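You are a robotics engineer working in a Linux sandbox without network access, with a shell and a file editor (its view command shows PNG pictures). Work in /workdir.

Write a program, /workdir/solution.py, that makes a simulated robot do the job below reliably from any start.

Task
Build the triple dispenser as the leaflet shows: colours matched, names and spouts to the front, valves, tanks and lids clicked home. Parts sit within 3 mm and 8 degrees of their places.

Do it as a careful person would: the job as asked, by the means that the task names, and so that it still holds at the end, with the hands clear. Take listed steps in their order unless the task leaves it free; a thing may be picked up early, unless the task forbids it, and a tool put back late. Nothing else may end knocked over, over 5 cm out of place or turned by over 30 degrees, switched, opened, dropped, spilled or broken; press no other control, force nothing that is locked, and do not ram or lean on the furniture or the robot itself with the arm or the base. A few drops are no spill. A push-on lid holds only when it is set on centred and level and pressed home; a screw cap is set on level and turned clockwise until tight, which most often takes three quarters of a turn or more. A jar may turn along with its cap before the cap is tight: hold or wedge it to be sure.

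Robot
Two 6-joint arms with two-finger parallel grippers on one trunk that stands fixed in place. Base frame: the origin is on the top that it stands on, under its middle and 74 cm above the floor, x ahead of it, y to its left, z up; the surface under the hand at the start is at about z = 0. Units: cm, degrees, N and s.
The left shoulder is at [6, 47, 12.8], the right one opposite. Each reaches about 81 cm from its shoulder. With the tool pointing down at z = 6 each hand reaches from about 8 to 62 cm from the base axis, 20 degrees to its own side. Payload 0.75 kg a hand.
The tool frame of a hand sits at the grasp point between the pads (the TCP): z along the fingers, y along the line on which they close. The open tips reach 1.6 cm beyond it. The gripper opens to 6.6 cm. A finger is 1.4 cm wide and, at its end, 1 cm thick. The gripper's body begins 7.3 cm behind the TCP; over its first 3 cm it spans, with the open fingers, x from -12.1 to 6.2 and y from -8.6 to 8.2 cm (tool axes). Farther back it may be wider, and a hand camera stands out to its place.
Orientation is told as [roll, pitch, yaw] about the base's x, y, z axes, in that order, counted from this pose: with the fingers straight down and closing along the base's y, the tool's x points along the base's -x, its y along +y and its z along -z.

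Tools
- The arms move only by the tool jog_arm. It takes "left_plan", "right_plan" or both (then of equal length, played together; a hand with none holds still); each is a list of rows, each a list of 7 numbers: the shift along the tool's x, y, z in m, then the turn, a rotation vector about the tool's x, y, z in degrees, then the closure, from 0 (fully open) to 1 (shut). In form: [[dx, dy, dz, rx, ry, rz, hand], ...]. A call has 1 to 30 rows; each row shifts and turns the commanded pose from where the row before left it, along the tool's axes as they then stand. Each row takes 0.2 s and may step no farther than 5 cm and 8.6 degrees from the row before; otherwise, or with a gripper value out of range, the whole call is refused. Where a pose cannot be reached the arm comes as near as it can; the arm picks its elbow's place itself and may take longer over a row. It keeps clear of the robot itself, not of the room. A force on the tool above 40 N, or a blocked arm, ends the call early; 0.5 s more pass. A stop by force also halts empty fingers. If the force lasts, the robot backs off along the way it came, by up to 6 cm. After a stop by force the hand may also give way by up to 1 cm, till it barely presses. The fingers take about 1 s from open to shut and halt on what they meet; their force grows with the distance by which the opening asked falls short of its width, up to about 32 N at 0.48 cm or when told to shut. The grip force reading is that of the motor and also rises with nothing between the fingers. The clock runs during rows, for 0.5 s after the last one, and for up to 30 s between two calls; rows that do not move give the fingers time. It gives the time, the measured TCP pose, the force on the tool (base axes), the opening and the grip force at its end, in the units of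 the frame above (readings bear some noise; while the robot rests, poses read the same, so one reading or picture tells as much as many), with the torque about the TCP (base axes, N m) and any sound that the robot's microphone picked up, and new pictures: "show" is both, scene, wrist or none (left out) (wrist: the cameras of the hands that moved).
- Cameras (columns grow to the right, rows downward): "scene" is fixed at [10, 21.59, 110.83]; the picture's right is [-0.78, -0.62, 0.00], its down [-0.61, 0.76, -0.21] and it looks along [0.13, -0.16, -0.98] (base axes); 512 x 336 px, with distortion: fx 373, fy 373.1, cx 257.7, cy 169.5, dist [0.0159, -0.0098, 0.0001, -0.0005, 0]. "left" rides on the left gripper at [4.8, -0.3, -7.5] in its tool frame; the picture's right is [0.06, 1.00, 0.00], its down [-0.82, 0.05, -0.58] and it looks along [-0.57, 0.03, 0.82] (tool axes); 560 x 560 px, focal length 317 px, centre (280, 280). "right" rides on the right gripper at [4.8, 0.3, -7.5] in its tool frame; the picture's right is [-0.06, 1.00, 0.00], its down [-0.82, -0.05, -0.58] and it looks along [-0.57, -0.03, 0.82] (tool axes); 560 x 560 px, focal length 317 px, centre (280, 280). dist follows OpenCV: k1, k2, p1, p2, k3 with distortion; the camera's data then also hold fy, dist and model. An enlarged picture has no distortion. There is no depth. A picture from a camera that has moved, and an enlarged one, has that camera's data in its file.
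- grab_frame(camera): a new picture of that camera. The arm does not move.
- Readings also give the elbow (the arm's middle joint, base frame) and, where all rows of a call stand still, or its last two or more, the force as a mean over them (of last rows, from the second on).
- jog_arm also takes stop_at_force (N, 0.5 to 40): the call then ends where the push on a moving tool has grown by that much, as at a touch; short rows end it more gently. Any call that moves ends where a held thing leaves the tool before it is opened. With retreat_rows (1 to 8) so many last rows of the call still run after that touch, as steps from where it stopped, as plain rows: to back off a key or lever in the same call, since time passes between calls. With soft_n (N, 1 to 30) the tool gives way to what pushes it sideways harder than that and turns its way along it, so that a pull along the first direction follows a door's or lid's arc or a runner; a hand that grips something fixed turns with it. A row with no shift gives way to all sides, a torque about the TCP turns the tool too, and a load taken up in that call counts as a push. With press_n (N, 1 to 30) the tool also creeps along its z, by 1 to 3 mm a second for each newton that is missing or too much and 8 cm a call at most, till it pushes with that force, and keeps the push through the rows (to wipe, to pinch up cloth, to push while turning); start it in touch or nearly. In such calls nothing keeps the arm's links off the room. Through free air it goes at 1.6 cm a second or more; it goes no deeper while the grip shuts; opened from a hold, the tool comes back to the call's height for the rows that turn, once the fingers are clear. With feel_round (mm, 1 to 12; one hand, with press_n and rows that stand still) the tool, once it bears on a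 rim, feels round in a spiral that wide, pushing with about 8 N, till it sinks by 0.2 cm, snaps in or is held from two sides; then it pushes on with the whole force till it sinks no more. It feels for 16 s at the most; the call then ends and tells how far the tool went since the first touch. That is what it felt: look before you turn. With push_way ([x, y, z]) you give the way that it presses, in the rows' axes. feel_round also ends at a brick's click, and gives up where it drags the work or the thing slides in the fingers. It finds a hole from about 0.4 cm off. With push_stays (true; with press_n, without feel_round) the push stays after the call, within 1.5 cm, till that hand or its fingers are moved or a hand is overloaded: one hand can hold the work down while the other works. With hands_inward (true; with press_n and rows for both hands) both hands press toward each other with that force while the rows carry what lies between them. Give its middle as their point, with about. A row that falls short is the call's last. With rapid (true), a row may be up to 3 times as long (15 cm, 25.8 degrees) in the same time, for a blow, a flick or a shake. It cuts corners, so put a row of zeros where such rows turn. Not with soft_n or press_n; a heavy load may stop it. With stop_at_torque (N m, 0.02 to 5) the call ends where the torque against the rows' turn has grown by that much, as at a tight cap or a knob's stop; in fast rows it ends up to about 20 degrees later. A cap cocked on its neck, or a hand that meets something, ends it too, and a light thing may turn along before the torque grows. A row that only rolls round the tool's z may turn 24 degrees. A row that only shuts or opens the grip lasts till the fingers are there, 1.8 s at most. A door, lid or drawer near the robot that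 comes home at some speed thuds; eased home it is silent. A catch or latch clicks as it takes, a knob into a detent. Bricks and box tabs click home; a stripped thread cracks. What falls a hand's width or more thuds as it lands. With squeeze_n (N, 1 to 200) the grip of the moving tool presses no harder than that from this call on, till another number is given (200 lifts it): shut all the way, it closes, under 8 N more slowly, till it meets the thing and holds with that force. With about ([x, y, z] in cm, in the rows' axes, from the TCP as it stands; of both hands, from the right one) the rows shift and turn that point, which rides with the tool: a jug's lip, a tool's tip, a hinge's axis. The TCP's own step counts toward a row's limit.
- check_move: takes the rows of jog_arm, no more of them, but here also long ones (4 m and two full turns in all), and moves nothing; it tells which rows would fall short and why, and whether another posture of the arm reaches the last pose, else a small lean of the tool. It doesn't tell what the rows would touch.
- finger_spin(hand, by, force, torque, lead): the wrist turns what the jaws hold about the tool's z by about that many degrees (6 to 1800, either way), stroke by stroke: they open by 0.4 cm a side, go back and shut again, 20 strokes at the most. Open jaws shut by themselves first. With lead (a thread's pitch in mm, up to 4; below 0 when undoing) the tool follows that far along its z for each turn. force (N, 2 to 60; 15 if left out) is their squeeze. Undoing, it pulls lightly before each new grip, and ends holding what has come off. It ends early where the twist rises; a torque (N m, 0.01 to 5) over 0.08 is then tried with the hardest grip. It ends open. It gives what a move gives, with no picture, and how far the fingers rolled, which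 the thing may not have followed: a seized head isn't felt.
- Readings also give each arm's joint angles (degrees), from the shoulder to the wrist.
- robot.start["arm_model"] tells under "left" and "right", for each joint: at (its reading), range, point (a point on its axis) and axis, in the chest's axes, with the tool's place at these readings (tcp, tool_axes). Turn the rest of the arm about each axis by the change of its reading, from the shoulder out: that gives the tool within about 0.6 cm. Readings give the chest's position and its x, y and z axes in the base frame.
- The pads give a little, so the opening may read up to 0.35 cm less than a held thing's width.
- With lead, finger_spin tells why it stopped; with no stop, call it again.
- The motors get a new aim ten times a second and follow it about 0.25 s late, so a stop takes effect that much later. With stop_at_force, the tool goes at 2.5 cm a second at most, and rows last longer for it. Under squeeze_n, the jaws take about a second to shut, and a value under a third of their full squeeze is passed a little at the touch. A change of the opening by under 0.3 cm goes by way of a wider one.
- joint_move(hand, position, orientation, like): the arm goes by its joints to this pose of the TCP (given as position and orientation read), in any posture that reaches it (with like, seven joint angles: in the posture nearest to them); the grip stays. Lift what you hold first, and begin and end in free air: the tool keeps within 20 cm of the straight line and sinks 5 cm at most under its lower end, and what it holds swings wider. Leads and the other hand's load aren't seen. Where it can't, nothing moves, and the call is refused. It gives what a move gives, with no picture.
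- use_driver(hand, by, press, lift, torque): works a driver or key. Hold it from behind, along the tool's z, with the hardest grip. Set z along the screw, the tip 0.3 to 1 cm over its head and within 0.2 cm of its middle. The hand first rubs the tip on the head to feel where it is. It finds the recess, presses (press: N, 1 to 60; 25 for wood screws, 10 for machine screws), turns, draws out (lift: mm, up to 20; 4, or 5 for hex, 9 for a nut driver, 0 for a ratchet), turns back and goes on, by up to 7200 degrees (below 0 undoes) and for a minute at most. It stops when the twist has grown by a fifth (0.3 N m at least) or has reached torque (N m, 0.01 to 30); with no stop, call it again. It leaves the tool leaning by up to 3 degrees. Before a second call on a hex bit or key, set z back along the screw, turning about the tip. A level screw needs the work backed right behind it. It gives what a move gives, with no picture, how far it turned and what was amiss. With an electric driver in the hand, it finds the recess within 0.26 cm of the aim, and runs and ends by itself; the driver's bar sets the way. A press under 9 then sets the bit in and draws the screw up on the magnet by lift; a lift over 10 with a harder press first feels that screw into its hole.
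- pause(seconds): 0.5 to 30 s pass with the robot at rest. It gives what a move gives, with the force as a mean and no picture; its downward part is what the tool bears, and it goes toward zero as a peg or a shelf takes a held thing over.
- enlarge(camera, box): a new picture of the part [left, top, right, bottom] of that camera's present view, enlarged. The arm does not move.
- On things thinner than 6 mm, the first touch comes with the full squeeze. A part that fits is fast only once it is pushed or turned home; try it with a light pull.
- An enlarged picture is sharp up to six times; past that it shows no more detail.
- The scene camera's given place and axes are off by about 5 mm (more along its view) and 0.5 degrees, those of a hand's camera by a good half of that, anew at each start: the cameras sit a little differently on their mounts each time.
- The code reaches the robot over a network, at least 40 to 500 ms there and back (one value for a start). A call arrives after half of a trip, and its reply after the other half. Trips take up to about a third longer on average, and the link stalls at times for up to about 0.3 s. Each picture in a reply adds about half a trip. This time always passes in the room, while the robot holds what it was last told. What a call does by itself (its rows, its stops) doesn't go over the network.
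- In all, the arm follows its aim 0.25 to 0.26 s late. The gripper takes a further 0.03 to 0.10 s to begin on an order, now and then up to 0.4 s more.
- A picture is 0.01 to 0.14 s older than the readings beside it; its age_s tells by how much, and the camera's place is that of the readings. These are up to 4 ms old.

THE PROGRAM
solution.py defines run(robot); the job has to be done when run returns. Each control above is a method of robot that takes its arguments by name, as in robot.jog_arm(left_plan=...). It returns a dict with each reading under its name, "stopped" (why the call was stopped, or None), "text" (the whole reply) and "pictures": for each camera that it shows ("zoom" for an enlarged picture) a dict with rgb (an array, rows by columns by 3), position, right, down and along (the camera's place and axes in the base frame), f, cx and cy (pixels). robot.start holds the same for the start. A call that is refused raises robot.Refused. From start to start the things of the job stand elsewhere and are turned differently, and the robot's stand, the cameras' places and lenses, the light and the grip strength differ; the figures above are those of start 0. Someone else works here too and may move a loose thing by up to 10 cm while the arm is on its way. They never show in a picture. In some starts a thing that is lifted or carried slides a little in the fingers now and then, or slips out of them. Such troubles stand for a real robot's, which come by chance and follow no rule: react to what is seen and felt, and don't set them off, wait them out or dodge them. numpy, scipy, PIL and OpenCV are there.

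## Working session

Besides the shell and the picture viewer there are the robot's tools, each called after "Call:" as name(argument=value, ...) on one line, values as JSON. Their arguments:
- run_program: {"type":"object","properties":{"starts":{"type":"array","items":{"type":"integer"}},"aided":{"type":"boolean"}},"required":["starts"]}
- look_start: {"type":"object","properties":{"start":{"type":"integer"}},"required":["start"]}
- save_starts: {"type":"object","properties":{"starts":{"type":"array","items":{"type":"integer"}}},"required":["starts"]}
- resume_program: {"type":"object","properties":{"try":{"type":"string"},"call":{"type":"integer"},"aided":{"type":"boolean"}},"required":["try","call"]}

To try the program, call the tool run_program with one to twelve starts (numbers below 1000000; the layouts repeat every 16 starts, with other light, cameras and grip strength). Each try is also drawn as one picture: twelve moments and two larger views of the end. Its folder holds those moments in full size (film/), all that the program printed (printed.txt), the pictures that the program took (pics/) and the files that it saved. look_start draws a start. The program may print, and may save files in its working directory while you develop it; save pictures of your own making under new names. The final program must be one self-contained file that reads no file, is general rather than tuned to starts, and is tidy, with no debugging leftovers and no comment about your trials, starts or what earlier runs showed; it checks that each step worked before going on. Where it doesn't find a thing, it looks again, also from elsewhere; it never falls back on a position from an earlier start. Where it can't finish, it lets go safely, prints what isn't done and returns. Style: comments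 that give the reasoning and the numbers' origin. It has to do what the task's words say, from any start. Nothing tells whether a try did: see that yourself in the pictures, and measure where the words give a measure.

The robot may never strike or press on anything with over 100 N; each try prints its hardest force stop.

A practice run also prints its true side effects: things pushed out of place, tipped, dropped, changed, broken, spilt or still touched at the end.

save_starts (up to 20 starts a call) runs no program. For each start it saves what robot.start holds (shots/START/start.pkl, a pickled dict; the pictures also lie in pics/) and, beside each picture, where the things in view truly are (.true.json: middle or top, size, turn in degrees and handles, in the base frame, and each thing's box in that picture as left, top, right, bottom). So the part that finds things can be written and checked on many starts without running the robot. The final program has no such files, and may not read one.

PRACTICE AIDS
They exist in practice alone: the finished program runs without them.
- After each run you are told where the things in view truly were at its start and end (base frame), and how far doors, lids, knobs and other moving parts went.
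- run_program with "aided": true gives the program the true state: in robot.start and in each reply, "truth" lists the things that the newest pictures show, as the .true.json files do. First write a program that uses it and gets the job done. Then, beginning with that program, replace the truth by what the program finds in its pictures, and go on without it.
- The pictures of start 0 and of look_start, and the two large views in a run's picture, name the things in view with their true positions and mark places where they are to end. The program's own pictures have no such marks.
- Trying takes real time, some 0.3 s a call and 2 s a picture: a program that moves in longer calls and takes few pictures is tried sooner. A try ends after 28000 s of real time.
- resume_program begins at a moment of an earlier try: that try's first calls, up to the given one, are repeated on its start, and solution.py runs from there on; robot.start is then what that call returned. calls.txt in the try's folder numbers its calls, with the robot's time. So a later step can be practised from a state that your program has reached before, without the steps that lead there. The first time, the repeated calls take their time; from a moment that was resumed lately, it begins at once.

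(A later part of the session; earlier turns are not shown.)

```bash
cd /workdir && cat src/40_arm.py
```

```text
# ---------------------------------------------------------------------------
# The arms. Joints: waist, shoulder, elbow, forearm roll, wrist pitch, tool
# roll. Link lengths and ranges are those of robot.start["arm_model"].
# ---------------------------------------------------------------------------

SHOULDERS = {"left": np.array([6.0, 47.0, 12.8]), "right": np.array([6.0, -47.0, 12.8])}
UPPER_ARM, FOREARM, HAND = np.array([6.0, 0.0, 30.0]), 30.0, 19.97
JOINT_AXES = (2, 1, 1, 2, 1, 2)
DOWN = frame(rotation=np.diag([-1.0, 1.0, -1.0]))    # the tool at roll = pitch = yaw = 0


class Trouble(Exception):
    """A step did not go as meant, and may be tried again."""


def tool_at(x, y, z, yaw=0.0, tilt=0.0):
    return shift(x, y, z) @ turn(z=yaw) @ turn(y=tilt) @ DOWN


def links(q, side):
    """The frame of each joint after it has turned, and last the tool's."""
    pose, frames = frame(SHOULDERS[side]), []
    offsets = (0, 0, 0), (0, 0, 0), UPPER_ARM, (0, 0, FOREARM), (0, 0, 0), (0, 0, 0)
    for angle, axis, offset in zip(q, JOINT_AXES, offsets):
        pose = pose @ frame(offset, rot(np.eye(3)[axis] * angle))
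        frames.append(pose)
    return frames + [pose @ shift(z=HAND)]


def forward(q, side):
    return links(q, side)[-1]


def jacobian(q, side):
    """The tool's twist, in its own axes, for a degree of each joint."""
    *joints, tool = links(q, side)
    return np.array([adjoint(inv(tool) @ joint)[:, 3 + axis] for joint, axis in zip(joints, JOINT_AXES)]).T


def inverse(pose, side):
    """The joint angles for a tool pose, elbow up, or None beyond the reach."""
    x, y, z = pose[:3, 3] - HAND * pose[:3, 2] - SHOULDERS[side]
    upper, span = norm(UPPER_ARM), norm((x, y, z))
    bend = (span ** 2 - upper ** 2 - FOREARM ** 2) / (2 * upper * FOREARM)
    if abs(bend) >= 1:
        return None
    bend, crook = np.arccos(bend), np.arctan2(UPPER_ARM[0], UPPER_ARM[2])
    lean = np.arctan2(np.hypot(x, y), z) - np.arctan2(FOREARM * np.sin(bend), upper + FOREARM * np.cos(bend))
    arm = np.degrees([np.arctan2(y, x), lean - crook, bend + crook])
    rest = (rot((0, 0, arm[0])) @ rot((0, arm[1] + arm[2], 0))).T @ pose[:3, :3]
    return np.r_[arm, np.degrees([np.arctan2(rest[1, 2], rest[0, 2]), np.arccos(np.clip(rest[2, 2], -1, 1)),
                                  np.arctan2(rest[2, 1], -rest[2, 0])])]


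def lifted(pose, height, side):
    """The joints that hold the tool this much higher. Where that is out of
    reach, the hand leans back towards its shoulder just as far as needed."""
    outward = (pose[:3, 3] - SHOULDERS[side]) * (1, 1, 0)
    axis = np.cross(outward, (0, 0, 1)) / norm(outward)
    for lean in range(0, 64, 4):
        q = inverse(frame(pose[:3, 3] + (0, 0, height), rot(axis * lean) @ pose[:3, :3]), side)
        if q is not None and q[2] > 24 and q[4] < 123 and abs(q[5]) < 171:
            return q
    return None


def picture_pose(picture):
    axes = np.c_[picture["right"], picture["down"], picture["along"]]
    return frame(picture["position"], Rotation.from_matrix(axes).as_matrix())


def read_pose(reading, side):
    turned = Rotation.from_euler("xyz", reading[side + "_orientation"], degrees=True)
    return frame(reading[side + "_position"], turned.as_matrix()) @ DOWN


class Calibration:
    """A Kalman filter for what the readings do not tell: the dispenser's place
    (x, y, z, heading) and, for each arm, the offsets of its joints, their
    momentary play and how its camera sits on the hand."""

    BASE = slice(0, 4)
    OFFSETS = {"left": slice(4, 10), "right": slice(22, 28)}
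    PLAY = {"left": slice(10, 16), "right": slice(28, 34)}
    MOUNT = {"left": slice(16, 22), "right": slice(34, 40)}
    PLAY_SIGMA = np.array([0.1, 0.12, 0.12, 0.2, 0.2, 0.2])

    def __init__(self):
        # Most of the 2 to 6 degrees that a hand is off come from its wrist.
        arm = [1.0, 1.0, 1.0, 2.8, 2.0, 2.5, *self.PLAY_SIGMA, 0.25, 0.25, 0.35, 0.3, 0.3, 0.3]
        self.state, self.cov = np.zeros(40), spread(3, 3, 0.2, 3, *arm, *arm)

    def base(self):
        return shift(*self.state[:3]) @ turn(z=self.state[3])

    def offsets(self, side):
        return self.state[self.OFFSETS[side]] + self.state[self.PLAY[side]]

    def moved(self, side, travel):
        """The play of a joint is partly forgotten as the arm moves."""
        keep = np.ones(40)
        keep[self.PLAY[side]] = np.exp(-(np.abs(travel) + 0.3 * np.abs(travel).max()) / 25 - 0.01)
        self.state *= keep
        self.cov *= np.outer(keep, keep)
        self.cov[self.PLAY[side], self.PLAY[side]] += np.diag((1 - keep[self.PLAY[side]] ** 2) * self.PLAY_SIGMA ** 2)

    def update(self, expect, fit, own):
        """Takes in a fit. `expect()` gives the pose that the state predicts for
        it and how that changes with the state; `own` is the covariance of what
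        the state does not cover."""
        weight = fit.information @ np.linalg.inv(np.eye(6) + own @ fit.information)
        before = self.state.copy()
        for _ in range(3):
            pose, slopes = expect()
            gain = self.cov @ slopes.T @ np.linalg.solve(np.eye(6) + weight @ slopes @ self.cov @ slopes.T, weight)
            self.state = before + gain @ (untwist(inv(pose) @ fit.pose) + slopes @ (self.state - before))
        self.cov -= gain @ slopes @ self.cov
        self.cov = (self.cov + self.cov.T) / 2


class Ear:
    """Keeps each "snap" of a catch that takes and each "pop" of one that lets go."""

    def __init__(self):
        self.sounds = []
        self.column = None      # where a hand works, or has last worked
        self.popped = []        # that column for each pop not yet seen to

    def hear(self, reply):
        sounds = re.findall("snap|pop", reply.get("heard") or "")
        self.sounds += sounds
        self.popped += [self.column] * sounds.count("pop")

    def listen(self):
        """A function that tells whether a catch has taken since now."""
        start = len(self.sounds)
        return lambda: "snap" in self.sounds[start:]


class Arm:
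    """One arm. Poses are true ones, as far as the calibration knows them; `q`
    are the joint angles as read and `command` those that the motors aim at."""

    # Weight keeps each joint this far from its aim, before it is measured.
    SAG = np.array([0.0, -0.45, -0.1, 0.0, 0.0, 0.0])
    # Torque for a degree between aim and joint, in N cm, as the force readings give it in a push on the table.
    STIFFNESS = np.array([300.0, 560.0, 470.0, 150.0, 130.0, 40.0])
    # On the way down, friction reads as an upward force of about 3 N that wavers by 1 N; a rise of 2.5 N is a touch.
    DRAG, TOUCH = 3.0, 2.5

    def __init__(self, robot, side, calibration, ear):
        self.robot, self.side, self.calibration, self.ear = robot, side, calibration, ear
        self.q, self.closure = inverse(read_pose(robot.start, side), side), 0.0
        self.take(robot.start)
        self.sag, self.way = self.SAG.copy(), np.zeros(6)
        self.drag = self.DRAG       # as read in the present descent
        self.command = self.q + self.sag
        self.nominal_mount = inv(read_pose(robot.start, side)) @ picture_pose(robot.start["pictures"][side])

    def take(self, reply):
        self.opening = reply[self.side + "_grip_width"]
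        self.force = (reply.get(self.side + "_mean force") or reply[self.side + "_contact_force"])[2]
        self.ear.hear(reply)
        self.is_read_at(read_pose(reply, self.side))

    def is_read_at(self, pose):
        q = inverse(pose, self.side)
        self.calibration.moved(self.side, q - self.q)
        self.q = q

    def true_joints(self):
        return self.q + self.calibration.offsets(self.side)

    def pose(self):
        return forward(self.true_joints(), self.side)

    def mount(self):
        return self.nominal_mount @ twist(self.calibration.state[Calibration.MOUNT[self.side]])

    def camera(self):
        return self.pose() @ self.mount()

    def joints_for(self, pose):
        q = inverse(pose, self.side)
        if q is None:
            raise Trouble(f"the {self.side} hand does not reach that far")
        return q - self.calibration.offsets(self.side)

    def levers(self, point):
        """How a degree of each joint shifts this point of the tool and turns the tool, in the robot's axes."""
        axes = self.pose()[:3, :3]
        return adjoint(frame(-axes @ point, axes)) @ jacobian(self.true_joints(), self.side)

    def band(self, q):
        """How far friction keeps each joint behind its aim; the shoulder's grows with its load."""
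        reach = norm((forward(q, self.side)[:3, 3] - SHOULDERS[self.side])[:2])
        return np.array([0.06, 0.35 + 0.0165 * reach, 0.48, 0.14, 0.26, 0.17])

    def steps(self, postures):
        """The rows from each of these postures to the next."""
        poses = [forward(q, self.side) for q in postures]
        changes = [untwist(inv(a) @ b) for a, b in zip(poses, poses[1:])]
        return [[*(change[:3] / 100).tolist(), *change[3:].tolist(), self.closure] for change in changes]

    def rows(self, commands):
        """Rows that lead the aim through these joint angles, evenly in each
        joint, and at most nine tenths of the longest allowed."""
        rows = []
        for command in commands:
            count = int(np.abs(command - self.command).max() / 10) + 1
            while True:
                more = self.steps(np.linspace(self.command, command, count + 1))
                size = max(max(norm(row[:3]) / 0.045, norm(row[3:6]) / 7.7) for row in more)
                if size <= 1:
                    break
                count = max(count + 1, int(count * size))
            rows, self.command = rows + more, command
        return rows

    def still(self, count):
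        return [[0, 0, 0, 0, 0, 0, self.closure]] * count

    def send(self, rows, **options):
        """Plays rows. If they are cut short, the robot aims at where it stands."""
        for first in range(0, len(rows), 30):
            reply = self.robot.jog_arm(**{self.side + "_plan": rows[first:first + 30]}, **options)
            self.take(reply)
            short = re.search("out of reach.*", reply["text"])
            if reply["stopped"] or short:
                self.command, self.sag, self.way = self.q.copy(), self.SAG.copy(), np.zeros(6)
                raise Trouble(f"the {self.side} arm ended early: {reply['stopped'] or short.group()}")

    def rest(self):
        """Gives fingers that have lost their hold the time to shut."""
        self.take(self.robot.pause(seconds=1))

    def may_go(self, pose):
        """Whether the robot's guard against meeting itself lets the hand come down to a pose."""
        postures = np.linspace(self.command, self.joints_for(shift(z=4) @ pose), 5)
        rows = self.steps([*postures, self.joints_for(pose)])
        return "robot's body" not in self.robot.check_move(**{self.side + "_plan": rows})["text"]

    def follow(self, waypoints):
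        """Moves through joint waypoints, leading each joint by its friction."""
        commands, last, start = [], self.q, self.q
        for q in waypoints:
            self.way = np.where(np.abs(q - last) > 0.03, np.sign(q - last), self.way)
            commands.append(q + self.sag + self.way * self.band(q))
            last = q
        self.send(self.rows(commands) + self.still(2))
        if np.abs(last - self.q).max() > 3:
            # That is more than friction or weight can do: the aim is not where it was thought to be.
            self.command = self.command + self.q - last
        else:
            # A joint that has moved lies at the edge of its band, which shows its sag.
            # The waist bears no weight, so what it is off by is mostly chance.
            self.sag += (np.abs(self.q - start) > 0.12) * (last - self.q) * (0.3, 0.8, 0.8, 0.6, 0.6, 0.6)

    def line(self, goal):
        """Moves the tool straight to a pose, at about 12 cm a second."""
        start = self.pose()
        change = untwist(inv(start) @ goal)
        count = int(max(norm(change[:3]) / 2.5, norm(change[3:]) / 4)) + 1
        self.follow([self.joints_for(start @ twist(change * k / count)) for k in range(1, count + 1)])

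    def rise(self, height):
        q = lifted(self.pose(), height, self.side)
        if q is None:
            raise Trouble(f"the {self.side} hand cannot go up")
        self.line(forward(q, self.side))

    def nudge(self, step):
        """Adds a little to the aim. Joints that go on the way they went keep
        their friction, so this is far more exact than a fresh aim would be."""
        self.way = np.where(np.abs(step) > 0.03, np.sign(step), self.way)
        self.send(self.rows([self.command + step]) + self.still(2))

    def slack(self, step):
        """What a shoulder or elbow that has to turn back for a step needs first to get across its friction."""
        way, lead = np.sign(step) * (np.abs(step) > 0.15) * (0, 1, 1, 0, 0, 0), self.command - self.sag - self.q
        return (way * self.band(self.q) - lead) * (way * lead < 0)

    def error(self, goal, point):
        """The shift of a point of the tool, and the turn, that are missing to a pose."""
        pose = self.pose()
        return np.r_[apply(goal, point) - apply(pose, point), rotvec(goal @ inv(pose))]

    def height(self, goal, point):
        return -self.error(goal, point)[2]

    def sinking(self, point):
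        """The joint steps for a centimetre straight down."""
        return np.linalg.lstsq(self.levers(point), (0, 0, -1, 0, 0, 0), rcond=None)[0]

    def steering(self, goal, point, down, gain):
        """The joint steps that lower a point of the tool and make up `gain` of
        what else it is off. Shoulder and elbow stick for long once they turn
        back, so they are only hurried or held back, and the wrist does the rest."""
        plain, weights = down * self.sinking(point), 1 / np.array([0.02, 0.02, 0.2, 0.4, 0.4, 0.3])
        wish = gain * self.error(goal, point) * (1, 1, 0, 0.7, 0.7, 0.7)
        most = np.r_[0.6 * np.abs(plain[1:3]) + 1e-3, np.full(3, np.inf)]
        return plain + np.r_[0, lsq_linear(self.levers(point)[:, 1:] * weights[:, None], wish * weights, (-most, most)).x]

    def approach(self, goal, point, height):
        """Homes in on a goal while coming down through free air to this height
        over it. Strides of about 0.8 cm are long enough to break every joint loose."""
        self.drag = self.DRAG
        for count in range(10):
            above = self.height(goal, point) - height
            if above < 0.2:
                return
            step = self.steering(goal, point, above / np.ceil(above / 0.95), 0.75)
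            step += self.slack(step)
            # The waist sticks and then jumps, so it is only told where it belongs.
            step[0] = self.joints_for(goal)[0] + self.sag[0] - self.command[0]
            self.nudge(step)
            if self.force > self.drag + 3 * self.TOUCH:
                break
            self.drag = max(self.drag, self.force) if count else self.force
        raise Trouble(f"the {self.side} hand met something on its way down")

    def lower(self, goal, point, height, stride, gain=0.0):
        """Goes on down after an approach. Gives False if the tool comes to bear
        on something, or a catch takes, before it is at this height."""
        snapped = self.ear.listen()
        for _ in range(20):
            before = self.height(goal, point)
            if before < height + 0.08:
                return True
            down = min(stride, before - height)
            self.nudge(self.steering(goal, point, down, gain))
            missed = down - before + self.height(goal, point)
            if snapped():
                break
            if self.force - self.drag > self.TOUCH * (1 if missed > 0.4 * down else 3):
                # While the arm is held up, the soft wrist goes on and pushes sideways; that is taken back.
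                self.nudge(-max(missed, 0) * self.sinking(point))
                break
        return False

    def press(self, point, done, most):
        """Pushes straight down at a point of the tool until done(), with up to
        `most` newtons. An aim deep in the work would wind up the wrist and lever
        the column over, so a step is mostly the joints' torques for 1.8 N, and
        only for the rest the little way that a catch gives."""
        step = 0.05 * self.sinking(point) - 1.8 * np.degrees(self.levers(point)[2]) / self.STIFFNESS
        for _ in range(most):
            if done() or self.force > self.drag + most:
                break
            self.nudge(step)
        return done()

    def tap(self, goal, point, done, forces):
        """Pushes on something about as high as the shoulder until done(), with one of these forces
        after the other. There the shoulder alone moves the tool straight down and up, so no other
        joint drags it sideways. Each push is one call, as the aim drifts between calls."""
        shoulder, lever = np.eye(6)[1], -self.levers(point)[2, 1]
        down, newton = shoulder / lever, shoulder * np.degrees(lever) / self.STIFFNESS
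        # With its aim in the middle of its friction, the wrist yields to either side at under 2 N.
        relax = -self.way * self.band(self.q) * (0, 0, 0, 1, 1, 1)
        for count in range(10):
            above = self.height(goal, point) - 0.45
            if above < 0.1 or done() or self.force > self.drag + 3 * self.TOUCH:
                break
            self.nudge(down * min(above, 0.45) + (0 if count else relax + self.slack(shoulder)))
        level = self.command + down * min(self.height(goal, point), 0.55)
        clear = level - 1.5 * down - 2 * self.band(self.q) * shoulder
        for force in forces:
            push = [] if done() else [level + force * newton - short * down for short in (0.7, 0.5, 0.3, 0.1, 0)]
            self.send(self.rows(push) + self.still(1) + self.rows([clear]) + self.still(2))
            if done():
                break
        self.way = -shoulder

    def grip(self, opening, squeeze=200):
        self.closure = float(np.clip(1 - opening / 6.6, 0, 1))
        self.send(self.still(3), squeeze_n=squeeze)
```

```bash
cd /workdir && cat ends.py; ls runs/054_start4003 runs/054_start4003/film; cat runs/054_start4003/printed.txt; tail -8 runs/054_start4003/calls.txt | cut -c1-250; cat seq.py
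```

```text
import sys,glob,cv2,numpy as np
t=[]
for d in sorted(glob.glob('/workdir/runs/%s_*'%sys.argv[1])):
    im=cv2.imread(sorted(glob.glob(d+'/film/*.png'))[-1]); h,w=im.shape[:2]
    c=im[int(h*.05):int(h*.75),int(w*.15):int(w*.85)]
    c=cv2.resize(c,(448,294),interpolation=cv2.INTER_CUBIC); cv2.putText(c,d.split('start')[1],(4,16),0,.55,(0,255,255),1); t.append(c)
while len(t)%3: t.append(t[0]*0)
cv2.imwrite('/workdir/v/ends.png',np.vstack([np.hstack(t[i:i+3]) for i in range(0,len(t),3)])); print(h,w)
runs/054_start4003:
calls.txt
film
film.png
pics
printed.txt
solution.py

runs/054_start4003/film:
00_0s.png
01_39s.png
02_92s.png
03_131s.png
04_193s.png
05_270s.png
06_421s.png
07_581s.png
08_716s.png
09_837s.png
10_1036s.png
11_1159s.png
Trying again: there is no room for the hand at the blue valve.
Trying again: there is no room for the hand at the seal.
The dispenser is built.
749 1145.8 s jog_arm
750 1147.1 s jog_arm
751 1148.3 s jog_arm
752 1149.6 s jog_arm
753 1152.0 s jog_arm
754 1153.5 s jog_arm
755 1155.5 s jog_arm
756 1158.9 s jog_arm
import sys,glob,json,re
d=sys.argv[1]
calls=[l.split() for l in open(d+'/calls.txt') if l[0].isdigit()]
pics=sorted((f for f in glob.glob(d+'/pics/*.json') if not f.split('/')[-1].startswith('000')),key=lambda f:int(f.split('/')[-1].split('_')[0]))
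k=0;out=[];j=0
for c in calls:
    if c[3] in('grab_frame','enlarge'):
        p=json.load(open(pics[k])); name=pics[k].split('/')[-1][:-5]; k+=1
        if c[3]=='enlarge': out.append((c[0],'z')); continue
        out.append((c[0],'%s\nc%s t%.0f %s(%.0f,%.0f,%.0f)'%(' j%d'%j,c[0],float(c[1]),name,*p['position']))); j=0
    elif c[3]=='jog_arm': j+=1
    else: out.append((c[0],' '+c[3][:5]))
a,b=(int(x) for x in sys.argv[2:4]) if len(sys.argv)>2 else (0,1e9)
print(''.join(t for n,t in out if a<=int(n)<=b).replace('\n',' | ').replace('_left','L').replace('_right','R'))
```

```bash
cd /workdir && cat src/70_scene.py
```

```text
# ---------------------------------------------------------------------------
# The workbench: what is where, and moving and looking among it.
# ---------------------------------------------------------------------------

STEPS = ("plate", "valve", "seal", "tank", "strainer", "lid")    # the leaflet's steps 2 to 7
PLAIN = {"seal": "black", "strainer": "white"}                   # these fit any column
MIRROR = {"left": 1, "right": -1}
FAINT = 15                                                       # a chance patch of colour can have this much evidence
LEANS = (0, -20, 20, -35, 35)                                    # a hand's tilts for looking at things from the side


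class Bench:
    def __init__(self, robot):
        self.calibration, self.ear = Calibration(), Ear()
        self.arms = {side: Arm(robot, side, self.calibration, self.ear) for side in SHOULDERS}
        self.eyes = {side: Eye(arm) for side, arm in self.arms.items()}
        self.surroundings = [Thing("robot", None, np.eye(4), robot_solids())]
        self.columns = {}       # colour -> y in the dispenser's axes
        self.fitted = []        # parts on the dispenser, in its axes
        self.sightings = []     # all that ever looked like a part on the table
        self.loose = []         # those of them that are believed, the surest first
        self.held = None        # the part in a hand, in the tool's axes
        self.upset = False      # whether anything has fallen; from then on, a new sighting is suspect
        self.parked = set()
        self.guarded = {}

    def dispenser(self, parts, base=True):
        """The base with these fitted parts, as a list of one thing or none."""
        solids = base_solids(self.columns) if base and self.columns else []
        solids += [Solid(apply(part.pose, s.corners), s.colour, s.hole) for part in parts for s in part.solids]
        return [Thing("dispenser", None, self.calibration.base(), solids)] if solids else []

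    def fixed(self):
        return self.surroundings + self.dispenser(self.fitted)

    def things(self, but=None):
        return self.fixed() + [part for part in self.loose if part is not but]

    def room(self, but=None, more=()):
        return Room(self.things(but) + list(more), self.guard)

    def guard(self, side, pose):
        """Close to an arm's foot the robot is asked whether the hand may go there,
        and best with 0.7 cm to spare, since the aim runs ahead of the hand."""
        towards = (SHOULDERS[side] - pose[:3, 3]) * (1, 1, 0)
        points = apply(pose, hand_points(6.6))
        if norm(points[points[:, 2] < 12, :2] - SHOULDERS[side][:2], axis=1).min(initial=np.inf) > 14:
            return 0.0
        key = side, np.round(pose, 1).tobytes()
        if key not in self.guarded:
            self.guarded[key] = next((cost for spare, cost in ((0.7, 0.0), (0, 3.0))
                                      if self.arms[side].may_go(shift(*spare * towards / norm(towards)) @ pose)), np.inf)
        return self.guarded[key]

    def travel(self, side, goal):
        """Brings a hand to a pose by a clear way, with the other hand out of it."""
        for other in set(SHOULDERS) - {side} - self.parked:
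            self.park(other)
        self.parked.discard(side)
        self.cross(side, goal)

    def park(self, side):
        self.cross(side, tool_at(27, 47 * MIRROR[side], 23))
        self.parked.add(side)

    def cross(self, side, goal):
        arm = self.arms[side]
        points = hand_points(round(arm.opening, 1))
        if self.held:
            points = np.r_[points, apply(self.held.pose, self.held.corners[::3])]
        path = find_path(self.room(), side, arm.pose(), goal, points)
        if path is None:
            raise Trouble("there is no clear way")
        arm.follow([q - self.calibration.offsets(side) for q in path])

    def look_at(self, point, distance, sides, yaws=range(0, 360, 30), tilts=(0, -15, -30), dislike=lambda camera: 0.0):
        """Takes a picture with a point in the part of it that the fingers leave
        free, from the nearest vantage that suits. Gives the eye, or None."""
        room, best = self.room(), (np.inf, None, None)
        for side, yaw, tilt in itertools.product(sides, yaws, tilts):
            arm = self.arms[side]
            ray = self.eyes[side].view.rays(np.array([280.0, 115.0]))
            pose = tool_at(0, 0, 0, yaw, tilt)
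            pose[:3, 3] = point - apply(pose @ arm.mount(), ray / norm(ray) * distance)
            q = inverse(pose, side)
            cost = posture_cost(q) + dislike(pose @ arm.mount())
            if cost < best[0]:
                cost += np.abs(q - arm.q).max() / 150 + (side in self.parked)
                gap, lowest = room.clearance(q, side, hand_points(6.6))
                if cost < best[0] and gap > 2 and lowest > 4:
                    best = cost, side, pose
        _, side, pose = best
        if side:
            self.travel(side, pose)
            self.eyes[side].look()
        return self.eyes.get(side)

    def calibrate(self, eye, least=80, view=None):
        """Fits the dispenser in the eye's picture, and so learns where the hand
        truly is. Parts that have play in their places only hide other things."""
        fast = [part for part in self.fitted if SEATS[part.kind].clicks]
        slack = self.dispenser([part for part in self.fitted if part not in fast], base=False)
        others = eye.scene(self.loose + slack) + eye.fingers() + eye.carried(self.held)
        expect = eye.expectation(np.eye(4), True)
        fit = eye.fit(self.dispenser(fast)[0].solids, expect, MODEL_ERROR, others, view)
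        good = fit.support > 0.55 and fit.hits >= least
        if good:
            self.calibration.update(expect, fit, MODEL_ERROR)
        return good

    def find_dispenser(self):
        for side, x, y in (("left", 26, 11), ("left", 32, 2), ("left", 32, 24), ("right", 28, -12), ("left", 20, 18)):
            self.travel(side, tool_at(x, y, 26))
            eye = self.eyes[side]
            eye.look()
            score, pose, order = eye.find_dispenser()
            if score > 1.7:
                self.calibration.state[Calibration.BASE] = *pose[:3, 3], heading(pose)
                self.columns = dict(zip(order, (PITCH, 0.0, -PITCH)))
                if self.calibrate(eye, 200):
                    return eye
                self.columns = {}
        raise Trouble("the dispenser's base is not to be seen")

    def find_leaflet(self, eye):
        """It stands behind the dispenser and is about as tall as the hands are high."""
        poses = self.calibration.base() @ np.array([
            shift(x, y) @ turn(z=yaw) for yaw in range(-12, 13, 2) for x in np.arange(8, 32, 0.5) for y in range(-16, 17)])
        scores = eye.leaflet_scores(poses)
        middle = apply(self.calibration.base(), (20, 0, 0))
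        for distance in (40, 46):
            eye = self.look_at(middle, distance, [eye.arm.side], yaws=(-30, 0, 30), tilts=(-30, -40),
                               dislike=lambda camera: abs(camera[1, 3] - middle[1]) / 5) or eye
            scores += eye.leaflet_scores(poses)
            if scores.max() > 12:
                self.surroundings.append(Thing("leaflet", None, poses[scores.argmax()], leaflet_solids()))
                return

    def calibrate_arm(self, side):
        """Three views with the wrist turned differently tell the joints' offsets apart."""
        middle, good = apply(self.calibration.base(), (-4, 0, 2)), 0
        for yaw, distance in ((20, 28), (80, 24), (-40, 23), (50, 30), (-10, 26), (110, 28)):
            yaws = [-MIRROR[side] * (yaw + change) for change in (0, 15, 30)]
            eye = good < 3 and self.look_at(middle, distance, [side], yaws)
            good += bool(eye and self.calibrate(eye))
        if not good:
            raise Trouble(f"the {side} camera does not make out the base")

    def survey(self, side):
        """Looks over one side of the table in overlapping strips, and yields the eye after each."""
        eye, middle = self.eyes[side], self.calibration.state[1] + 11 * MIRROR[side]
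        outer = 40 * MIRROR[side]
        for x, y, z, tilt in ((18, middle, 28, 0), (29, middle, 28, 0), (36, middle, 25, -16),
                              (42, outer, 27, -12), (32, outer, 30, 0), (20, outer * 0.85, 30, 0)):
            options = (tool_at(x, y + MIRROR[side] * more, z, 0, tilt) for more in range(0, 30, 3))
            pose = next((pose for pose in options if posture_cost(inverse(pose, side)) < 1.6), None)
            if pose is not None:
                self.travel(side, pose)
                eye.look()
                yield eye

    def notice(self, eye):
        """Adds the parts in the eye's picture to the sightings."""
        for seen in eye.spot(self.fixed() + [part for part in self.loose if part.fallen]):
            part = next((part for part in self.sightings
                         if str(part) == str(seen) and norm(part.middle() - seen.middle()) < 2 and not part.fallen), None)
            if part is None:
                self.sightings.append(seen)
                part, seen.suspect = seen, self.upset
            else:
                if seen.evidence > min(part.evidence, 25):
                    part.shift_to(seen.pose)
                part.evidence = max(part.evidence, seen.evidence + 0.3 * min(part.evidence, seen.evidence))
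            if not (part.front_known or part.suspect) and seen.evidence > FAINT:
                eye.read_front(part, self.things(but=part))
        self.believe()

    def examine(self, part, near):
        """Finds out from two to six sides whether a part is near a point, and how it lies."""
        def dislike(camera):
            """The first view is from above, the next three spread round that, and the last two face the part's front."""
            way = camera[:3, 3] - near
            hidden = room.distance(near + np.outer(np.linspace(0.25, 1, 8), way)) < 1
            steep, facing = angle_between(way, (0, 0, 1)) / 15, angle_between(way, -part.pose[:3, 0]) / 10
            alike = sum(max(0, 55 - angle_between(way, shot.camera[:3, 3] - near)) / 10 for shot in shots)
            return steep * (not shots) + facing * (len(shots) > 3) + 5 * hidden + alike

        # Suspect sightings hereabouts are likely this very part, seen amiss.
        self.sightings = [other for other in self.sightings
                          if other is not part and not (other.suspect and norm((other.middle() - near)[:2]) < 4)]
        self.believe()
        # A part that the hand has laid down most likely still points that way.
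        room, shots, axis = self.room(), [], 0.8 * part.pose[:3, 2] if part.fallen else np.array([0, 0, 0.01])
        known = self.fixed() + [other for other in self.loose if not other.suspect]
        for count in range(1, 7):
            eye = self.look_at(near, 22, SHOULDERS, tilts=LEANS, dislike=dislike)
            if not eye:
                return False
            self.calibrate(eye, 150)
            shots.append(Shot(eye.zoom(near, 7), eye.arm.camera(), eye.scene(known) + eye.fingers(0.3), part.colour))
            if count not in (1, 3):
                score, part.resting, part.pose, lead = find_pose(shots, part, near, axis)
                if score < (0.45 if count < 4 else 0.57):
                    return False
                if count > 3 and (lead > 1 or part.kind == "seal"):
                    break
        part.suspect, part.fallen, part.evidence = False, not (part.resting and part.pose[2, 2] > 0.98), 500
        part.front_known = lead > 1 or part.kind not in GRASP_YAWS
        part.shift_to(shift(z=-part.lowest(part.pose) * part.resting) @ part.pose)
        self.sightings.append(part)
        self.believe()
        return True

    def believe(self):
        """Keeps the surest sighting in each place. A faint one counts only for a part that is still missing."""
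        self.loose = []
        for part in sorted(self.sightings, key=lambda part: -part.evidence):
            wanted = (3 if part.kind in PLAIN else 1) - sum(str(other) == str(part) for other in self.fitted)
            missing = wanted > sum(str(other) == str(part) for other in self.loose)
            apart = all(norm((part.middle() - other.middle())[:2]) > 2.5 for other in self.loose)
            if apart and (missing or (wanted and part.evidence > FAINT + 5)):
                self.loose.append(part)

    def forget(self, part):
        """Drops a part from the table, with all else that was seen in its place."""
        self.sightings = [other for other in self.sightings
                          if other is not part and (other in self.loose or norm((other.middle() - part.middle())[:2]) > 2.5)]
        self.believe()
```

View /workdir/runs/054_start4003/film.png

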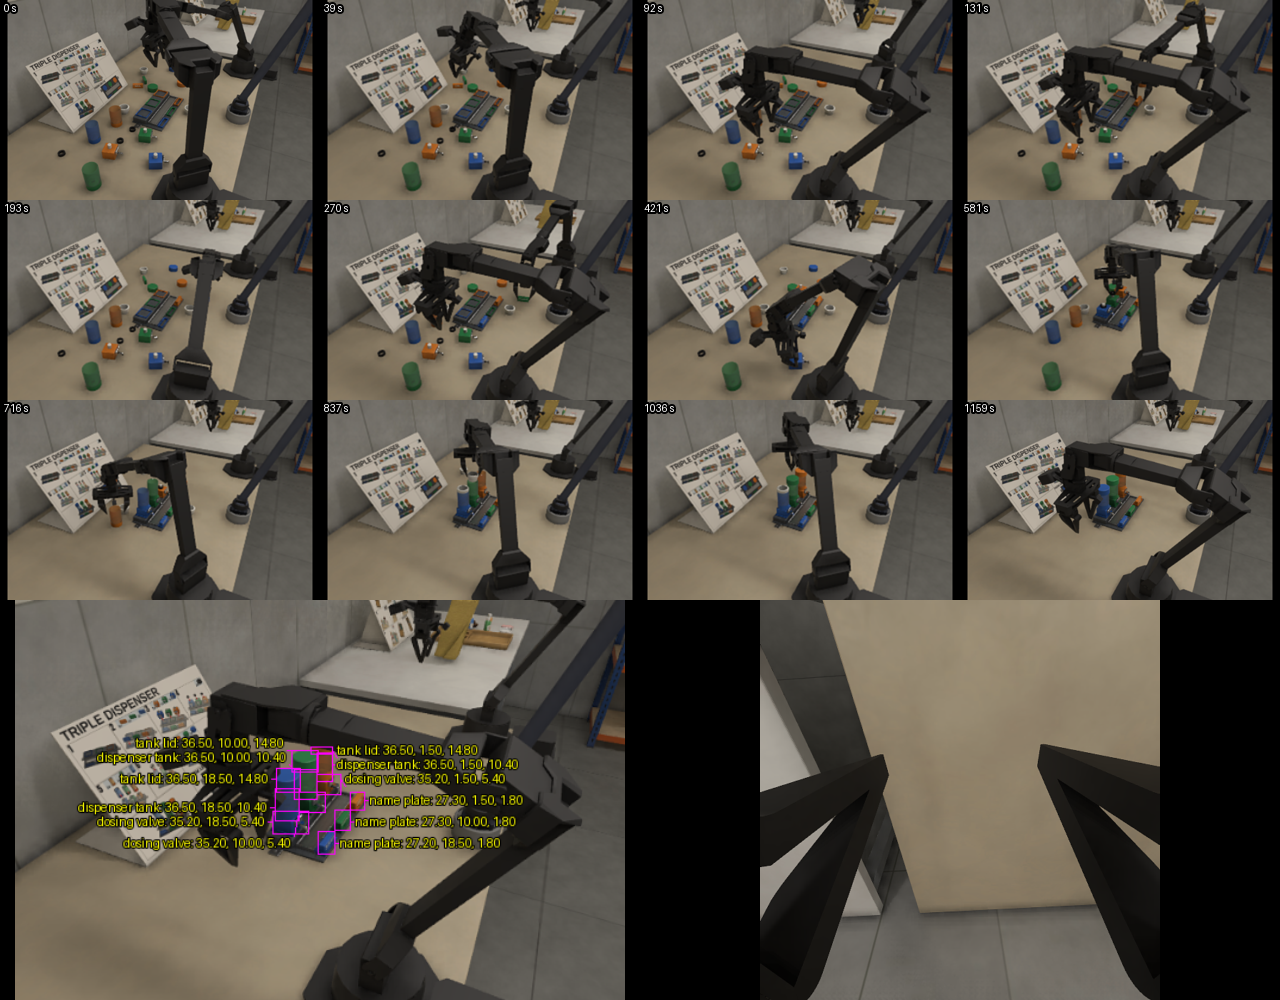

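```bash
cd /workdir && python3 seq.py runs/054_start4003 700 760; echo; ls runs/054_start4003/pics | tail -3; for s in 730009 730010 730011 4002; do echo == $s; cat runs/054_start$s/printed.txt; done
```

```text
 j8 | c703 t1073 760R(38,-31,13) j1 | c705 t1079 762R(16,-2,12) j11 | c717 t1103 775L(16,6,19) j1 | c719 t1105 777L(16,6,14) j7 | c727 t1115 785L(16,6,14) j1 | c729 t1120 787L(33,21,29) j3 | c733 t1125 791L(33,21,26) j10 | c744 t1139 802L(33,21,28) j1 | c746 t1142 804L(33,21,29)

802_left.png
804_left.json
804_left.png
== 730009
Trying again: the left arm ended early: stopped in row 1 (left hand): the force on the tool passed its limit at 49 N (the readings are from after the stop); the commanded pose is now the measured one.
The dispenser is built.
== 730010
Trying again: the right hand met something on its way down.
Trying again: the blue plate is not where it was.
The dispenser is built.
== 730011
Trying again: the blue plate does not go in.
The dispenser is built.
== 4002
Trying again: there is no clear way.
Trying again: the left arm ended early: stopped in row 4 (left hand): the held thing left the tool; the commanded pose is now the measured one.
Trying again: the left arm ended early: stopped in row 10 (left hand): the held thing left the tool; the commanded pose is now the measured one.
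The dispenser is built.
```

```bash
cd /workdir && cat src/60_plan.py
```

```text
# ---------------------------------------------------------------------------
# Planning: where a hand fits, how it takes a part, and the way there.
# ---------------------------------------------------------------------------

TIP = 1.6          # the finger tips reach this far beyond the TCP


@functools.cache
def hand_points(opening):
    """Points all over the hand, in the tool's axes; the sizes come from the
    task's description and from pictures of the other hand."""
    def skin(xs, ys, zs, spacing):
        grid = np.stack(np.meshgrid(*[np.linspace(a, b, int(abs(b - a) / spacing) + 2) for a, b in (xs, ys, zs)]), -1)
        keep = np.ones(grid.shape[:3], bool)
        keep[1:-1, 1:-1, 1:-1] = False
        return grid[keep]

    points = [skin(both(2.5), both(8.5), (-10.4, -7.4), 2.2),          # finger rail
              skin((4, 6.3), both(1.2), (-9.7, -7.4), 2),              # camera
              skin((-12.5, -6.5), both(2.7), (-14.5, -9.6), 2.5),      # block opposite the camera
              skin((-4.3, 3.5), both(3.5), (-23, -10.4), 3)]           # wrist
    for z in np.r_[np.arange(TIP, -2, -0.6), -3, -3.9, -4.7, -5.6, -6.5]:
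        half, outer = (np.interp(-z, (-TIP, 1.5, 3, 3.9, 4.7, 7), sizes)
                       for sizes in ((0.7, 1.35, 2.1, 3, 3.1, 2.1), (1, 1.5, 2.1, 2.7, 3, 3)))
        points.append([(x, side * (opening / 2 + y), z) for x in (-half, 0, half) for y in (0.1, outer) for side in (-1, 1)])
    return np.concatenate(points)


class Room:
    """The things that an arm has to keep clear of. `guard` gives the added cost
    of a hand's pose for coming close to the robot itself."""

    FAR = 4.0

    def __init__(self, things, guard):
        self.solids, self.guard = [], guard
        for thing in things:
            for solid in thing.solids:
                corners, normals = apply(thing.pose, solid.corners), solid.planes[:, :3] @ thing.pose[:3, :3].T
                self.solids.append((corners.min(0), corners.max(0), normals, solid.planes[:, 3] - normals @ thing.pose[:3, 3]))
        self.low, self.high = (np.array([solid[k] for solid in self.solids]) for k in (0, 1))

    def distance(self, points, radius=0.0):
        """How near balls round these points come to any thing, up to FAR."""
        least, margin = self.FAR, self.FAR + radius
        for k in np.flatnonzero(((points.max(0) > self.low - margin) & (points.min(0) < self.high + margin)).all(1)):
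            low, high, normals, offsets = self.solids[k]
            near = points[((points > low - margin) & (points < high + margin)).all(1)]
            if len(near):
                least = min(least, (near @ normals.T + offsets).max(1).min() - radius)
        return least

    def clearance(self, q, side, points):
        """The least distance of the arm, with these points on its tool, from
        any thing, and the height of the lowest of the points."""
        _, shoulder, elbow, wrist, _, _, tool = links(q, side)
        points = apply(tool, points)
        limbs = np.r_[np.linspace(shoulder[:3, 3], elbow[:3, 3], 7)[4:], np.linspace(elbow[:3, 3], wrist[:3, 3], 8)]
        return np.array([min(self.distance(points), self.distance(limbs, 3.5)), points[:, 2].min()])


def posture_cost(q):
    """How awkward a posture is, or infinity outside the range that is used:
    the joints' limits less a margin, with elbow and wrist kept well bent."""
    if q is None or (q < (-120, -90, 27, -110, 20, -169)).any() or (q > (120, 66, 165, 110, 120, 169)).any():
        return np.inf
    return max(0, 48 - q[2]) / 12 + max(0, 40 - q[4]) / 15 + max(0, abs(q[5]) - 150) / 15


# Carried things pass over the tallest loose part (8 cm), wherever it may have been moved.
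CRUISE = 9.5


def ladder(room, side, pose, points):
    """The postures that lift the tool from a pose in steps of 1.5 cm, as far as there is room, each
    with the height of the tool's lowest point. Where it gets tight, the tool edges sideways."""
    rungs, needed = [], -np.inf
    for height in np.arange(0, 32, 1.5):
        best = -np.inf, None, None, None
        for step in ((0, 0), (0.6, 0), (-0.6, 0), (0, 0.6), (0, -0.6))[:5 if rungs else 1]:
            q = lifted(shift(*step) @ pose, height, side) if best[0] < 0.8 else None
            if q is not None and not (rungs and np.abs(q - rungs[-1][0]).max() > 40):
                gap, lowest = room.clearance(q, side, points)
                if gap > max(needed, best[0] + 0.1):
                    best = gap, q, lowest, shift(*step) @ pose
        gap, q, lowest, pose = best
        if q is None:
            break
        needed = needed if rungs else min(gap - 0.25, 0.45)
        rungs.append((q, lowest))
    return rungs


def passable(room, side, postures, points, gap, strict):
    """Whether the way through these postures keeps this gap from everything. Unless
    `strict`, it may begin and end with less, if that grows quickly from there."""
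    way = np.concatenate([np.linspace(a, b, int(np.abs(b - a) @ (0.5, 0.5, 0.4, 0.2, 0.2, 0.1)) + 2)
                          for a, b in zip(postures, postures[1:])])
    needed = np.tile((gap, CRUISE - 1), (len(way), 1))
    for k in () if strict else (0, len(way) - 1):
        growth = np.outer(np.abs(np.arange(len(way)) - k) - 2, (0.12, 0.3))
        needed = np.minimum(needed, room.clearance(way[k], side, points) + growth)
    return all((room.clearance(q, side, points) > least).all() for q, least in zip(way, needed))


# Shoulder, elbow, forearm roll and wrist of two high postures, 28 and 16 cm out.
DRAWN_IN = (-14, 88, 0, 105), (-36, 104, 0, 110)


def find_path(room, side, start, goal, points):
    """Joint waypoints from one pose to another: straight up, across, straight down. The crossing
    is at the lowest height that leaves room all round; failing that, the arm draws in to turn."""
    ladders = [ladder(room, side, pose, points) for pose in (start, goal)]
    if not all(ladders):
        return None
    # A fast shoulder trails its aim by up to 3 cm at the hand.
    rules = (3.2, True), (1.8, True), (1.8, False)
    for drawn, rule, level in itertools.product((None, *DRAWN_IN), rules, np.arange(CRUISE, 34, 2.0)):
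        tops = [next((k for k, (_, lowest) in enumerate(rungs) if lowest >= level), len(rungs) - 1) for rungs in ladders]
        up, down = ([q for q, _ in rungs[:top + 1]] for rungs, top in zip(ladders, tops))
        across = [up[-1], *([np.r_[q[0], drawn, q[5]] for q in (up[-1], down[-1])] if drawn else []), down[-1]]
        if passable(room, side, across, points, *rule):
            # Each corner comes twice, so that the arm catches up there.
            return up[:0:-2][::-1] + across + down[:0:-2] + down[:1]
    return None


# How each kind of part is taken: how far behind the tips it is pinched and how
# high the tips are on it. They stay above the rim or the tank that it goes into.
Hold = collections.namedtuple("Hold", "depth height")
HOLDS = {"plate": Hold(0.65, 1.1), "valve": Hold(1.0, 1.2), "seal": Hold(0.35, 0.22),
         "tank": Hold(1.2, 5.3), "strainer": Hold(0.45, 2.08), "lid": Hold(0.8, 0.55)}
# The hand's turns on a part that is not round, and their costs. A valve is taken by its sides,
# clear of its push bar; a plate by its faces, or by its ends where the hand has to lean that way.
GRASP_YAWS = {"plate": {90: 0.0, 270: 0.0, 0: 2.0, 180: 2.0}, "valve": {0: 0.0, 180: 0.0}}
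TILTS = (0, -8, 8, -16, 16, -24, 24, -32, 32, -40, 40)
HOVER = 4.0        # a hand waits this far above a place to look at it

Move = collections.namedtuple("Move", "cost side tilt grasp goal")
NO_MOVE = Move(np.inf, None, None, None, None)


def pinch(kind):
    """The place between the pads where a part is held, in the tool's axes."""
    return shift(z=TIP - HOLDS[kind].depth)


def grasp(kind, yaw, tilt):
    """The tool's pose in the part's axes; the hand tilts about the closing line."""
    hold = HOLDS[kind]
    height = hold.height + hold.depth * np.cos(np.radians(tilt)) + 0.7 * abs(np.sin(np.radians(tilt)))
    return shift(z=height) @ turn(z=yaw) @ turn(y=tilt) @ DOWN @ inv(pinch(kind))


def width(part, tool):
    """The part's width between the fingers of a tool posed in its axes."""
    solids = part.solids[:3:2] if part.kind == "valve" else part.solids[:1]     # a valve's push bar counts too
    return np.ptp(np.concatenate([solid.corners for solid in solids]) @ tool[:3, 1])


def gape(part, tool):
    """How wide the fingers are before they take the part and after they let it go."""
    return round(min(width(part, tool) + 2.4, 6.6), 1)


def station_cost(room, side, pose, opening, limit=np.inf):
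    """The cost of bringing the hand straight down to a pose, or infinity from
    `limit` on. At the very end the tips are meant to come close to things."""
    points, cost, gap = hand_points(opening), 0.0, Room.FAR
    for height in (0, 1.1, HOVER):
        q = inverse(shift(z=height) @ pose, side)
        cost = max(cost, posture_cost(q))
        if cost + 2.5 * max(0, 1.3 - gap) >= limit:
            return np.inf
        distance, lowest = room.clearance(q, side, points)
        gap = min(gap, distance if height else apply(pose, points[points[:, 2] < -2.5])[:, 2].min() - 0.6)
        if min(gap, distance) < 0.15 or lowest < -0.1:
            return np.inf
    return cost + 2.5 * max(0, 1.3 - gap)


def best_move(room, part, pose, goal, sides=tuple(SHOULDERS)):
    """The best way for one hand to take a part from a pose to a goal. A round
    part may be taken, and set down, with the hand turned any way."""
    turns, best = GRASP_YAWS.get(part.kind, {None: 0.0}), NO_MOVE
    for tilt, side, turned in itertools.product(TILTS, sides, turns):
        cost = abs(tilt) / 12 + turns[turned] + 1.5 * part.failures[side, tilt]
        if cost < best.cost:
            options = [grasp(part.kind, yaw, tilt) for yaw in (range(0, 360, 20) if turned is None else [turned])]
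            opening = gape(part, options[0])
            setting, set_down = best_station(room, side, goal, options, opening, best.cost - cost)
            taking, taken = best_station(room, side, pose, options, opening, best.cost - cost - setting)
            if cost + setting + taking < best.cost:
                best = Move(cost + setting + taking, side, tilt, taken, goal @ set_down @ inv(taken))
    return best


def best_station(room, side, pose, grasps, opening, limit):
    """The least cost under `limit` of holding a part at a pose, and which of these grasps has it."""
    best = np.inf, None
    for option in sorted(grasps, key=lambda option: turn_cost(pose @ option, side)):
        cost = turn_cost(pose @ option, side)
        if cost < min(limit, best[0]):
            cost += station_cost(room, side, pose @ option, opening, min(limit, best[0]) - cost)
        if cost < min(limit, best[0]):
            cost += room.guard(side, pose @ option)
        if cost < min(limit, best[0]):
            best = cost, option
    return best


def turn_cost(tool, side):
    """Other things being equal, the camera faces the shoulder, so the wrist turns least."""
    outward = (tool[:3, 3] - SHOULDERS[side])[:2]
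    return 0.15 * (1 + tool[:2, 0] @ outward / norm(outward))


# Setting a part down on the way, and taking it anew, is worth this much awkwardness.
RELAY = 4.0


def free_places(room, sides):
    """Places on the table, the handiest for these arms first."""
    def bother(place):
        """A rough guess: arms work best 28 to 50 cm from their shoulders, and with room round the part."""
        reaches = [norm(place - SHOULDERS[side][:2]) for side in sides]
        gap = room.distance(np.array([[*place, 0.5], [*place, 5]]), 4.0)
        return sum(max(0, reach - 50, 56 - 2 * reach) / 4 for reach in reaches) + 0.6 * (Room.FAR - gap) + 99 * (gap < 0.8)

    places = []
    for place in sorted(map(np.array, itertools.product(np.arange(13, 49, 1.5), np.arange(-45, 45, 1.5))), key=bother):
        if len(places) < 15 and all(norm(place - other) > 3.5 for other in places) and bother(place) < 50:
            places.append(place)
    return places


def best_relay(room, later, part, goal):
    """The move to a free place on the table from which a part best goes on to its
    goal, with the cost of both moves. `later` is the room as it will be by then."""
    first, second = best_move(room, part, part.pose, part.pose).side, best_move(later, part, goal, goal).side
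    best = NO_MOVE
    for count, place in enumerate(free_places(later, (first, second)) if first and second else ()):
        if count >= 5 and best.side:
            break
        x, y = place - SHOULDERS[second][:2]
        for yaw in range(0, 360, 90 if part.kind in GRASP_YAWS else 360):
            pose = shift(*place) @ turn(z=np.degrees(np.arctan2(y, x)) + yaw)
            onward = best_move(later, part, pose, goal, [second]).cost + RELAY
            move = best_move(room, part, part.pose, pose, [first]) if onward < best.cost else NO_MOVE
            if move.cost + onward < best.cost:
                best = move._replace(cost=move.cost + onward)
    return best


# How far from its foot a fallen part is pinched: near its middle, a strainer on its flange, a valve level with its push bar.
WAISTS = {"plate": 1.2, "valve": 2.65, "seal": 0.45, "tank": 4.0, "strainer": 2.35, "lid": 1.2}


def fallen_grasps(room, part):
    """The ways to take a fallen part, as (cost, side, tilt, grasp). The fingers close along a
    fairly level line across its axis or, on a plate or a lid, from its top to its underside."""
    up, planes = part.pose[2, :3], whole_solids(part.kind, part.colour)[0].planes
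    juts = Room([Thing("juts", None, np.eye(4), part.solids[1::2])], None) if part.kind == "valve" else None
    bearings = range(0, 360, 90) if part.kind in GRASP_YAWS else np.degrees(np.arctan2(up[1], up[0])) + np.arange(0, 360, 30)
    lines = [turn(z=bearing)[:3, 0] for bearing in bearings]
    lines += [np.array([0, 0, z]) for z in (-1, 1) if part.kind in ("plate", "lid")]
    for line, side, tilt in itertools.product((line for line in lines if abs(line @ up) < 0.65), SHOULDERS, range(-56, 57, 8)):
        down = (line * (line @ up) - up) / np.sqrt(1 - (line @ up) ** 2)
        for lift in np.arange(0, 2, 0.3):
            point = (0, 0, WAISTS[part.kind]) + lift * up
            tool = frame(point, np.c_[np.cross(line, down), line, down]) @ turn(y=tilt) @ inv(pinch(part.kind))
            fingers = apply(tool, hand_points(round(width(part, tool), 1)))
            # The pads must be on the part, and across a round one at its widest.
            if (planes @ (*point, 1)).max() > 0.15 or (part.kind not in GRASP_YAWS and not line[2] and norm(point[:2]) > 0.5):
                break
            off_table = apply(part.pose, fingers)[:, 2].min() > part.lowest(part.pose) + 0.12
            if off_table and not (juts and juts.distance(fingers) < 0.2):
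                cost = station_cost(room, side, part.pose @ tool, gape(part, tool)) + 1.5 * part.failures[side, tilt]
                if cost < np.inf:
                    yield cost + abs(tilt) / 30 + 4 * abs(line @ up) + turn_cost(part.pose @ tool, side), side, tilt, tool
                    break


def resting_poses(part, tool):
    """The poses in which a hand that holds a part so can let it go on the table, turned about the
    closing line, each with a cost: 8 for each quarter turn that it then lacks to being upright."""
    line, top, leans = tool[:3, 1], (0, 0, 1), {0: 0, 90: 90, -90: 90, 180: 180}
    if abs(line[2]) > 0.5:
        # Held from top to underside, it can only be laid down where there is more room.
        top, leans = (1, 0, 0) if part.kind == "plate" else -tool[:3, 2], {0: 150, 180: 150}
    elif part.kind == "seal":
        leans = {0: 0, 180: 0}
    elif part.kind == "valve":
        # Upside down it leans on its stub. It cannot lie on its spout, so from there it goes round by its back.
        back = -1 if line[1] < -0.5 else 1
        leans = {0: 0, 90 * back: 90, 142 * back: 142} | ({-90: 90, -142: 142} if abs(line[1]) < 0.5 else {-145 * back: 215})
    for lean, lack in leans.items():
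        # Up to 16 degrees short of that, it drops the rest of the way by itself.
        for short in (0, 8, -8, 16, -16):
            pose = turn(y=lean + short) @ frame(rotation=np.array([np.cross(line, top), line, top]))
            lowest = min(part.lowest(pose), apply(pose @ tool, hand_points(6.6))[:, 2].min() - 0.1)
            if lowest > part.lowest(pose) - 0.6:
                middle = apply(pose, (0, 0, WAISTS[part.kind]))
                yield lack / 11 + abs(short) / 8 + (middle[2] - lowest) / 2, shift(*-middle[:2], -lowest) @ pose


def handy(pose):
    """Whether a hand can lean in over the top end of a part that is left lying so."""
    tool = tool_at(*pose[:2, 3], 2, np.degrees(np.arctan2(*-pose[1::-1, 2])), -40)
    postures = [q * (1, 1, 1, 1, 1, 0) for side in SHOULDERS if (q := inverse(tool, side)) is not None]
    return abs(pose[2, 2]) > 0.5 or any(posture_cost(q) < 1 for q in postures)


def best_tumble(room, part):
    """The move that gets a fallen part nearest to standing. A hand that leans one way to take it and the other
    way to set it down turns it by up to a quarter. With no room for that, it is brought to where there is."""
    plans = [(taking + lack, side, tilt, tool, pose)
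             for taking, side, tilt, tool in fallen_grasps(room, part) for lack, pose in resting_poses(part, tool)]
    places, best = {side: free_places(room, (side, side)) for side in SHOULDERS}, NO_MOVE
    for cost, side, tilt, tool, pose in sorted(plans, key=lambda plan: plan[0]):
        if cost + 0.5 > best.cost:
            break
        cost += room.guard(side, part.pose @ tool)
        for place in [place for place in places[side] if norm(place - part.middle()[:2]) > 3 and cost < best.cost][:4]:
            options = [turn(z=yaw) @ pose @ tool for yaw in range(0, 360, 30) if handy(shift(*place) @ turn(z=yaw) @ pose)]
            setting, option = best_station(room, side, shift(*place), options, gape(part, tool), best.cost - cost)
            if cost + setting < best.cost:
                best = Move(cost + setting, side, tilt, tool, shift(*place) @ option @ inv(tool))
    return best


def best_shove(room, part):
    """The push, 3 cm long, that gets a part clearest of what it lies against. The move's grasp is the tool's
    pose behind it. The tips go as low as there is room for them, so that the part slides rather than tips."""
    body, corners, best = Room([part], None), apply(part.pose, part.corners), NO_MOVE
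    fingers, top = hand_points(0.0)[hand_points(0.0)[:, 2] > -4], corners[:, 2].max()
    for bearing in range(0, 360, 20):
        way = turn(z=bearing)[:3, 0]
        before, soon, after = (room.distance(corners + far * way) for far in (0, 1, 3))
        if soon < before - 0.1 or after < before + 0.6:
            continue
        for depth, yaw, tilt in itertools.product((3.2, 1.8, 1.2, 0.7), range(0, 360, 45), (0, -16, 16, -32, 32, -48, 48)):
            cost = 2 * (Room.FAR - after) + abs(tilt) / 12 - depth
            if cost >= best.cost or depth > top - 0.15:
                continue
            tool = tool_at(*part.middle()[:2], top - depth, bearing + yaw, tilt) @ shift(z=-TIP)
            sweep = np.concatenate([apply(tool, fingers) + (0, 0, height) for height in range(4)])
            tool = shift(*-way * next(back for back in np.arange(0, 20, 0.2) if body.distance(sweep - back * way) > 0.3)) @ tool
            for side in SHOULDERS:
                total = cost + part.failures[side, tilt]
                total += max(station_cost(room, side, shift(*far * way) @ tool, 0.0, best.cost - total) for far in (0, 3.3))
                if total < best.cost and room.guard(side, tool) < np.inf:
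                    best = Move(total, side, tilt, inv(part.pose) @ tool, shift(*3 * way) @ part.pose)
    return best
```

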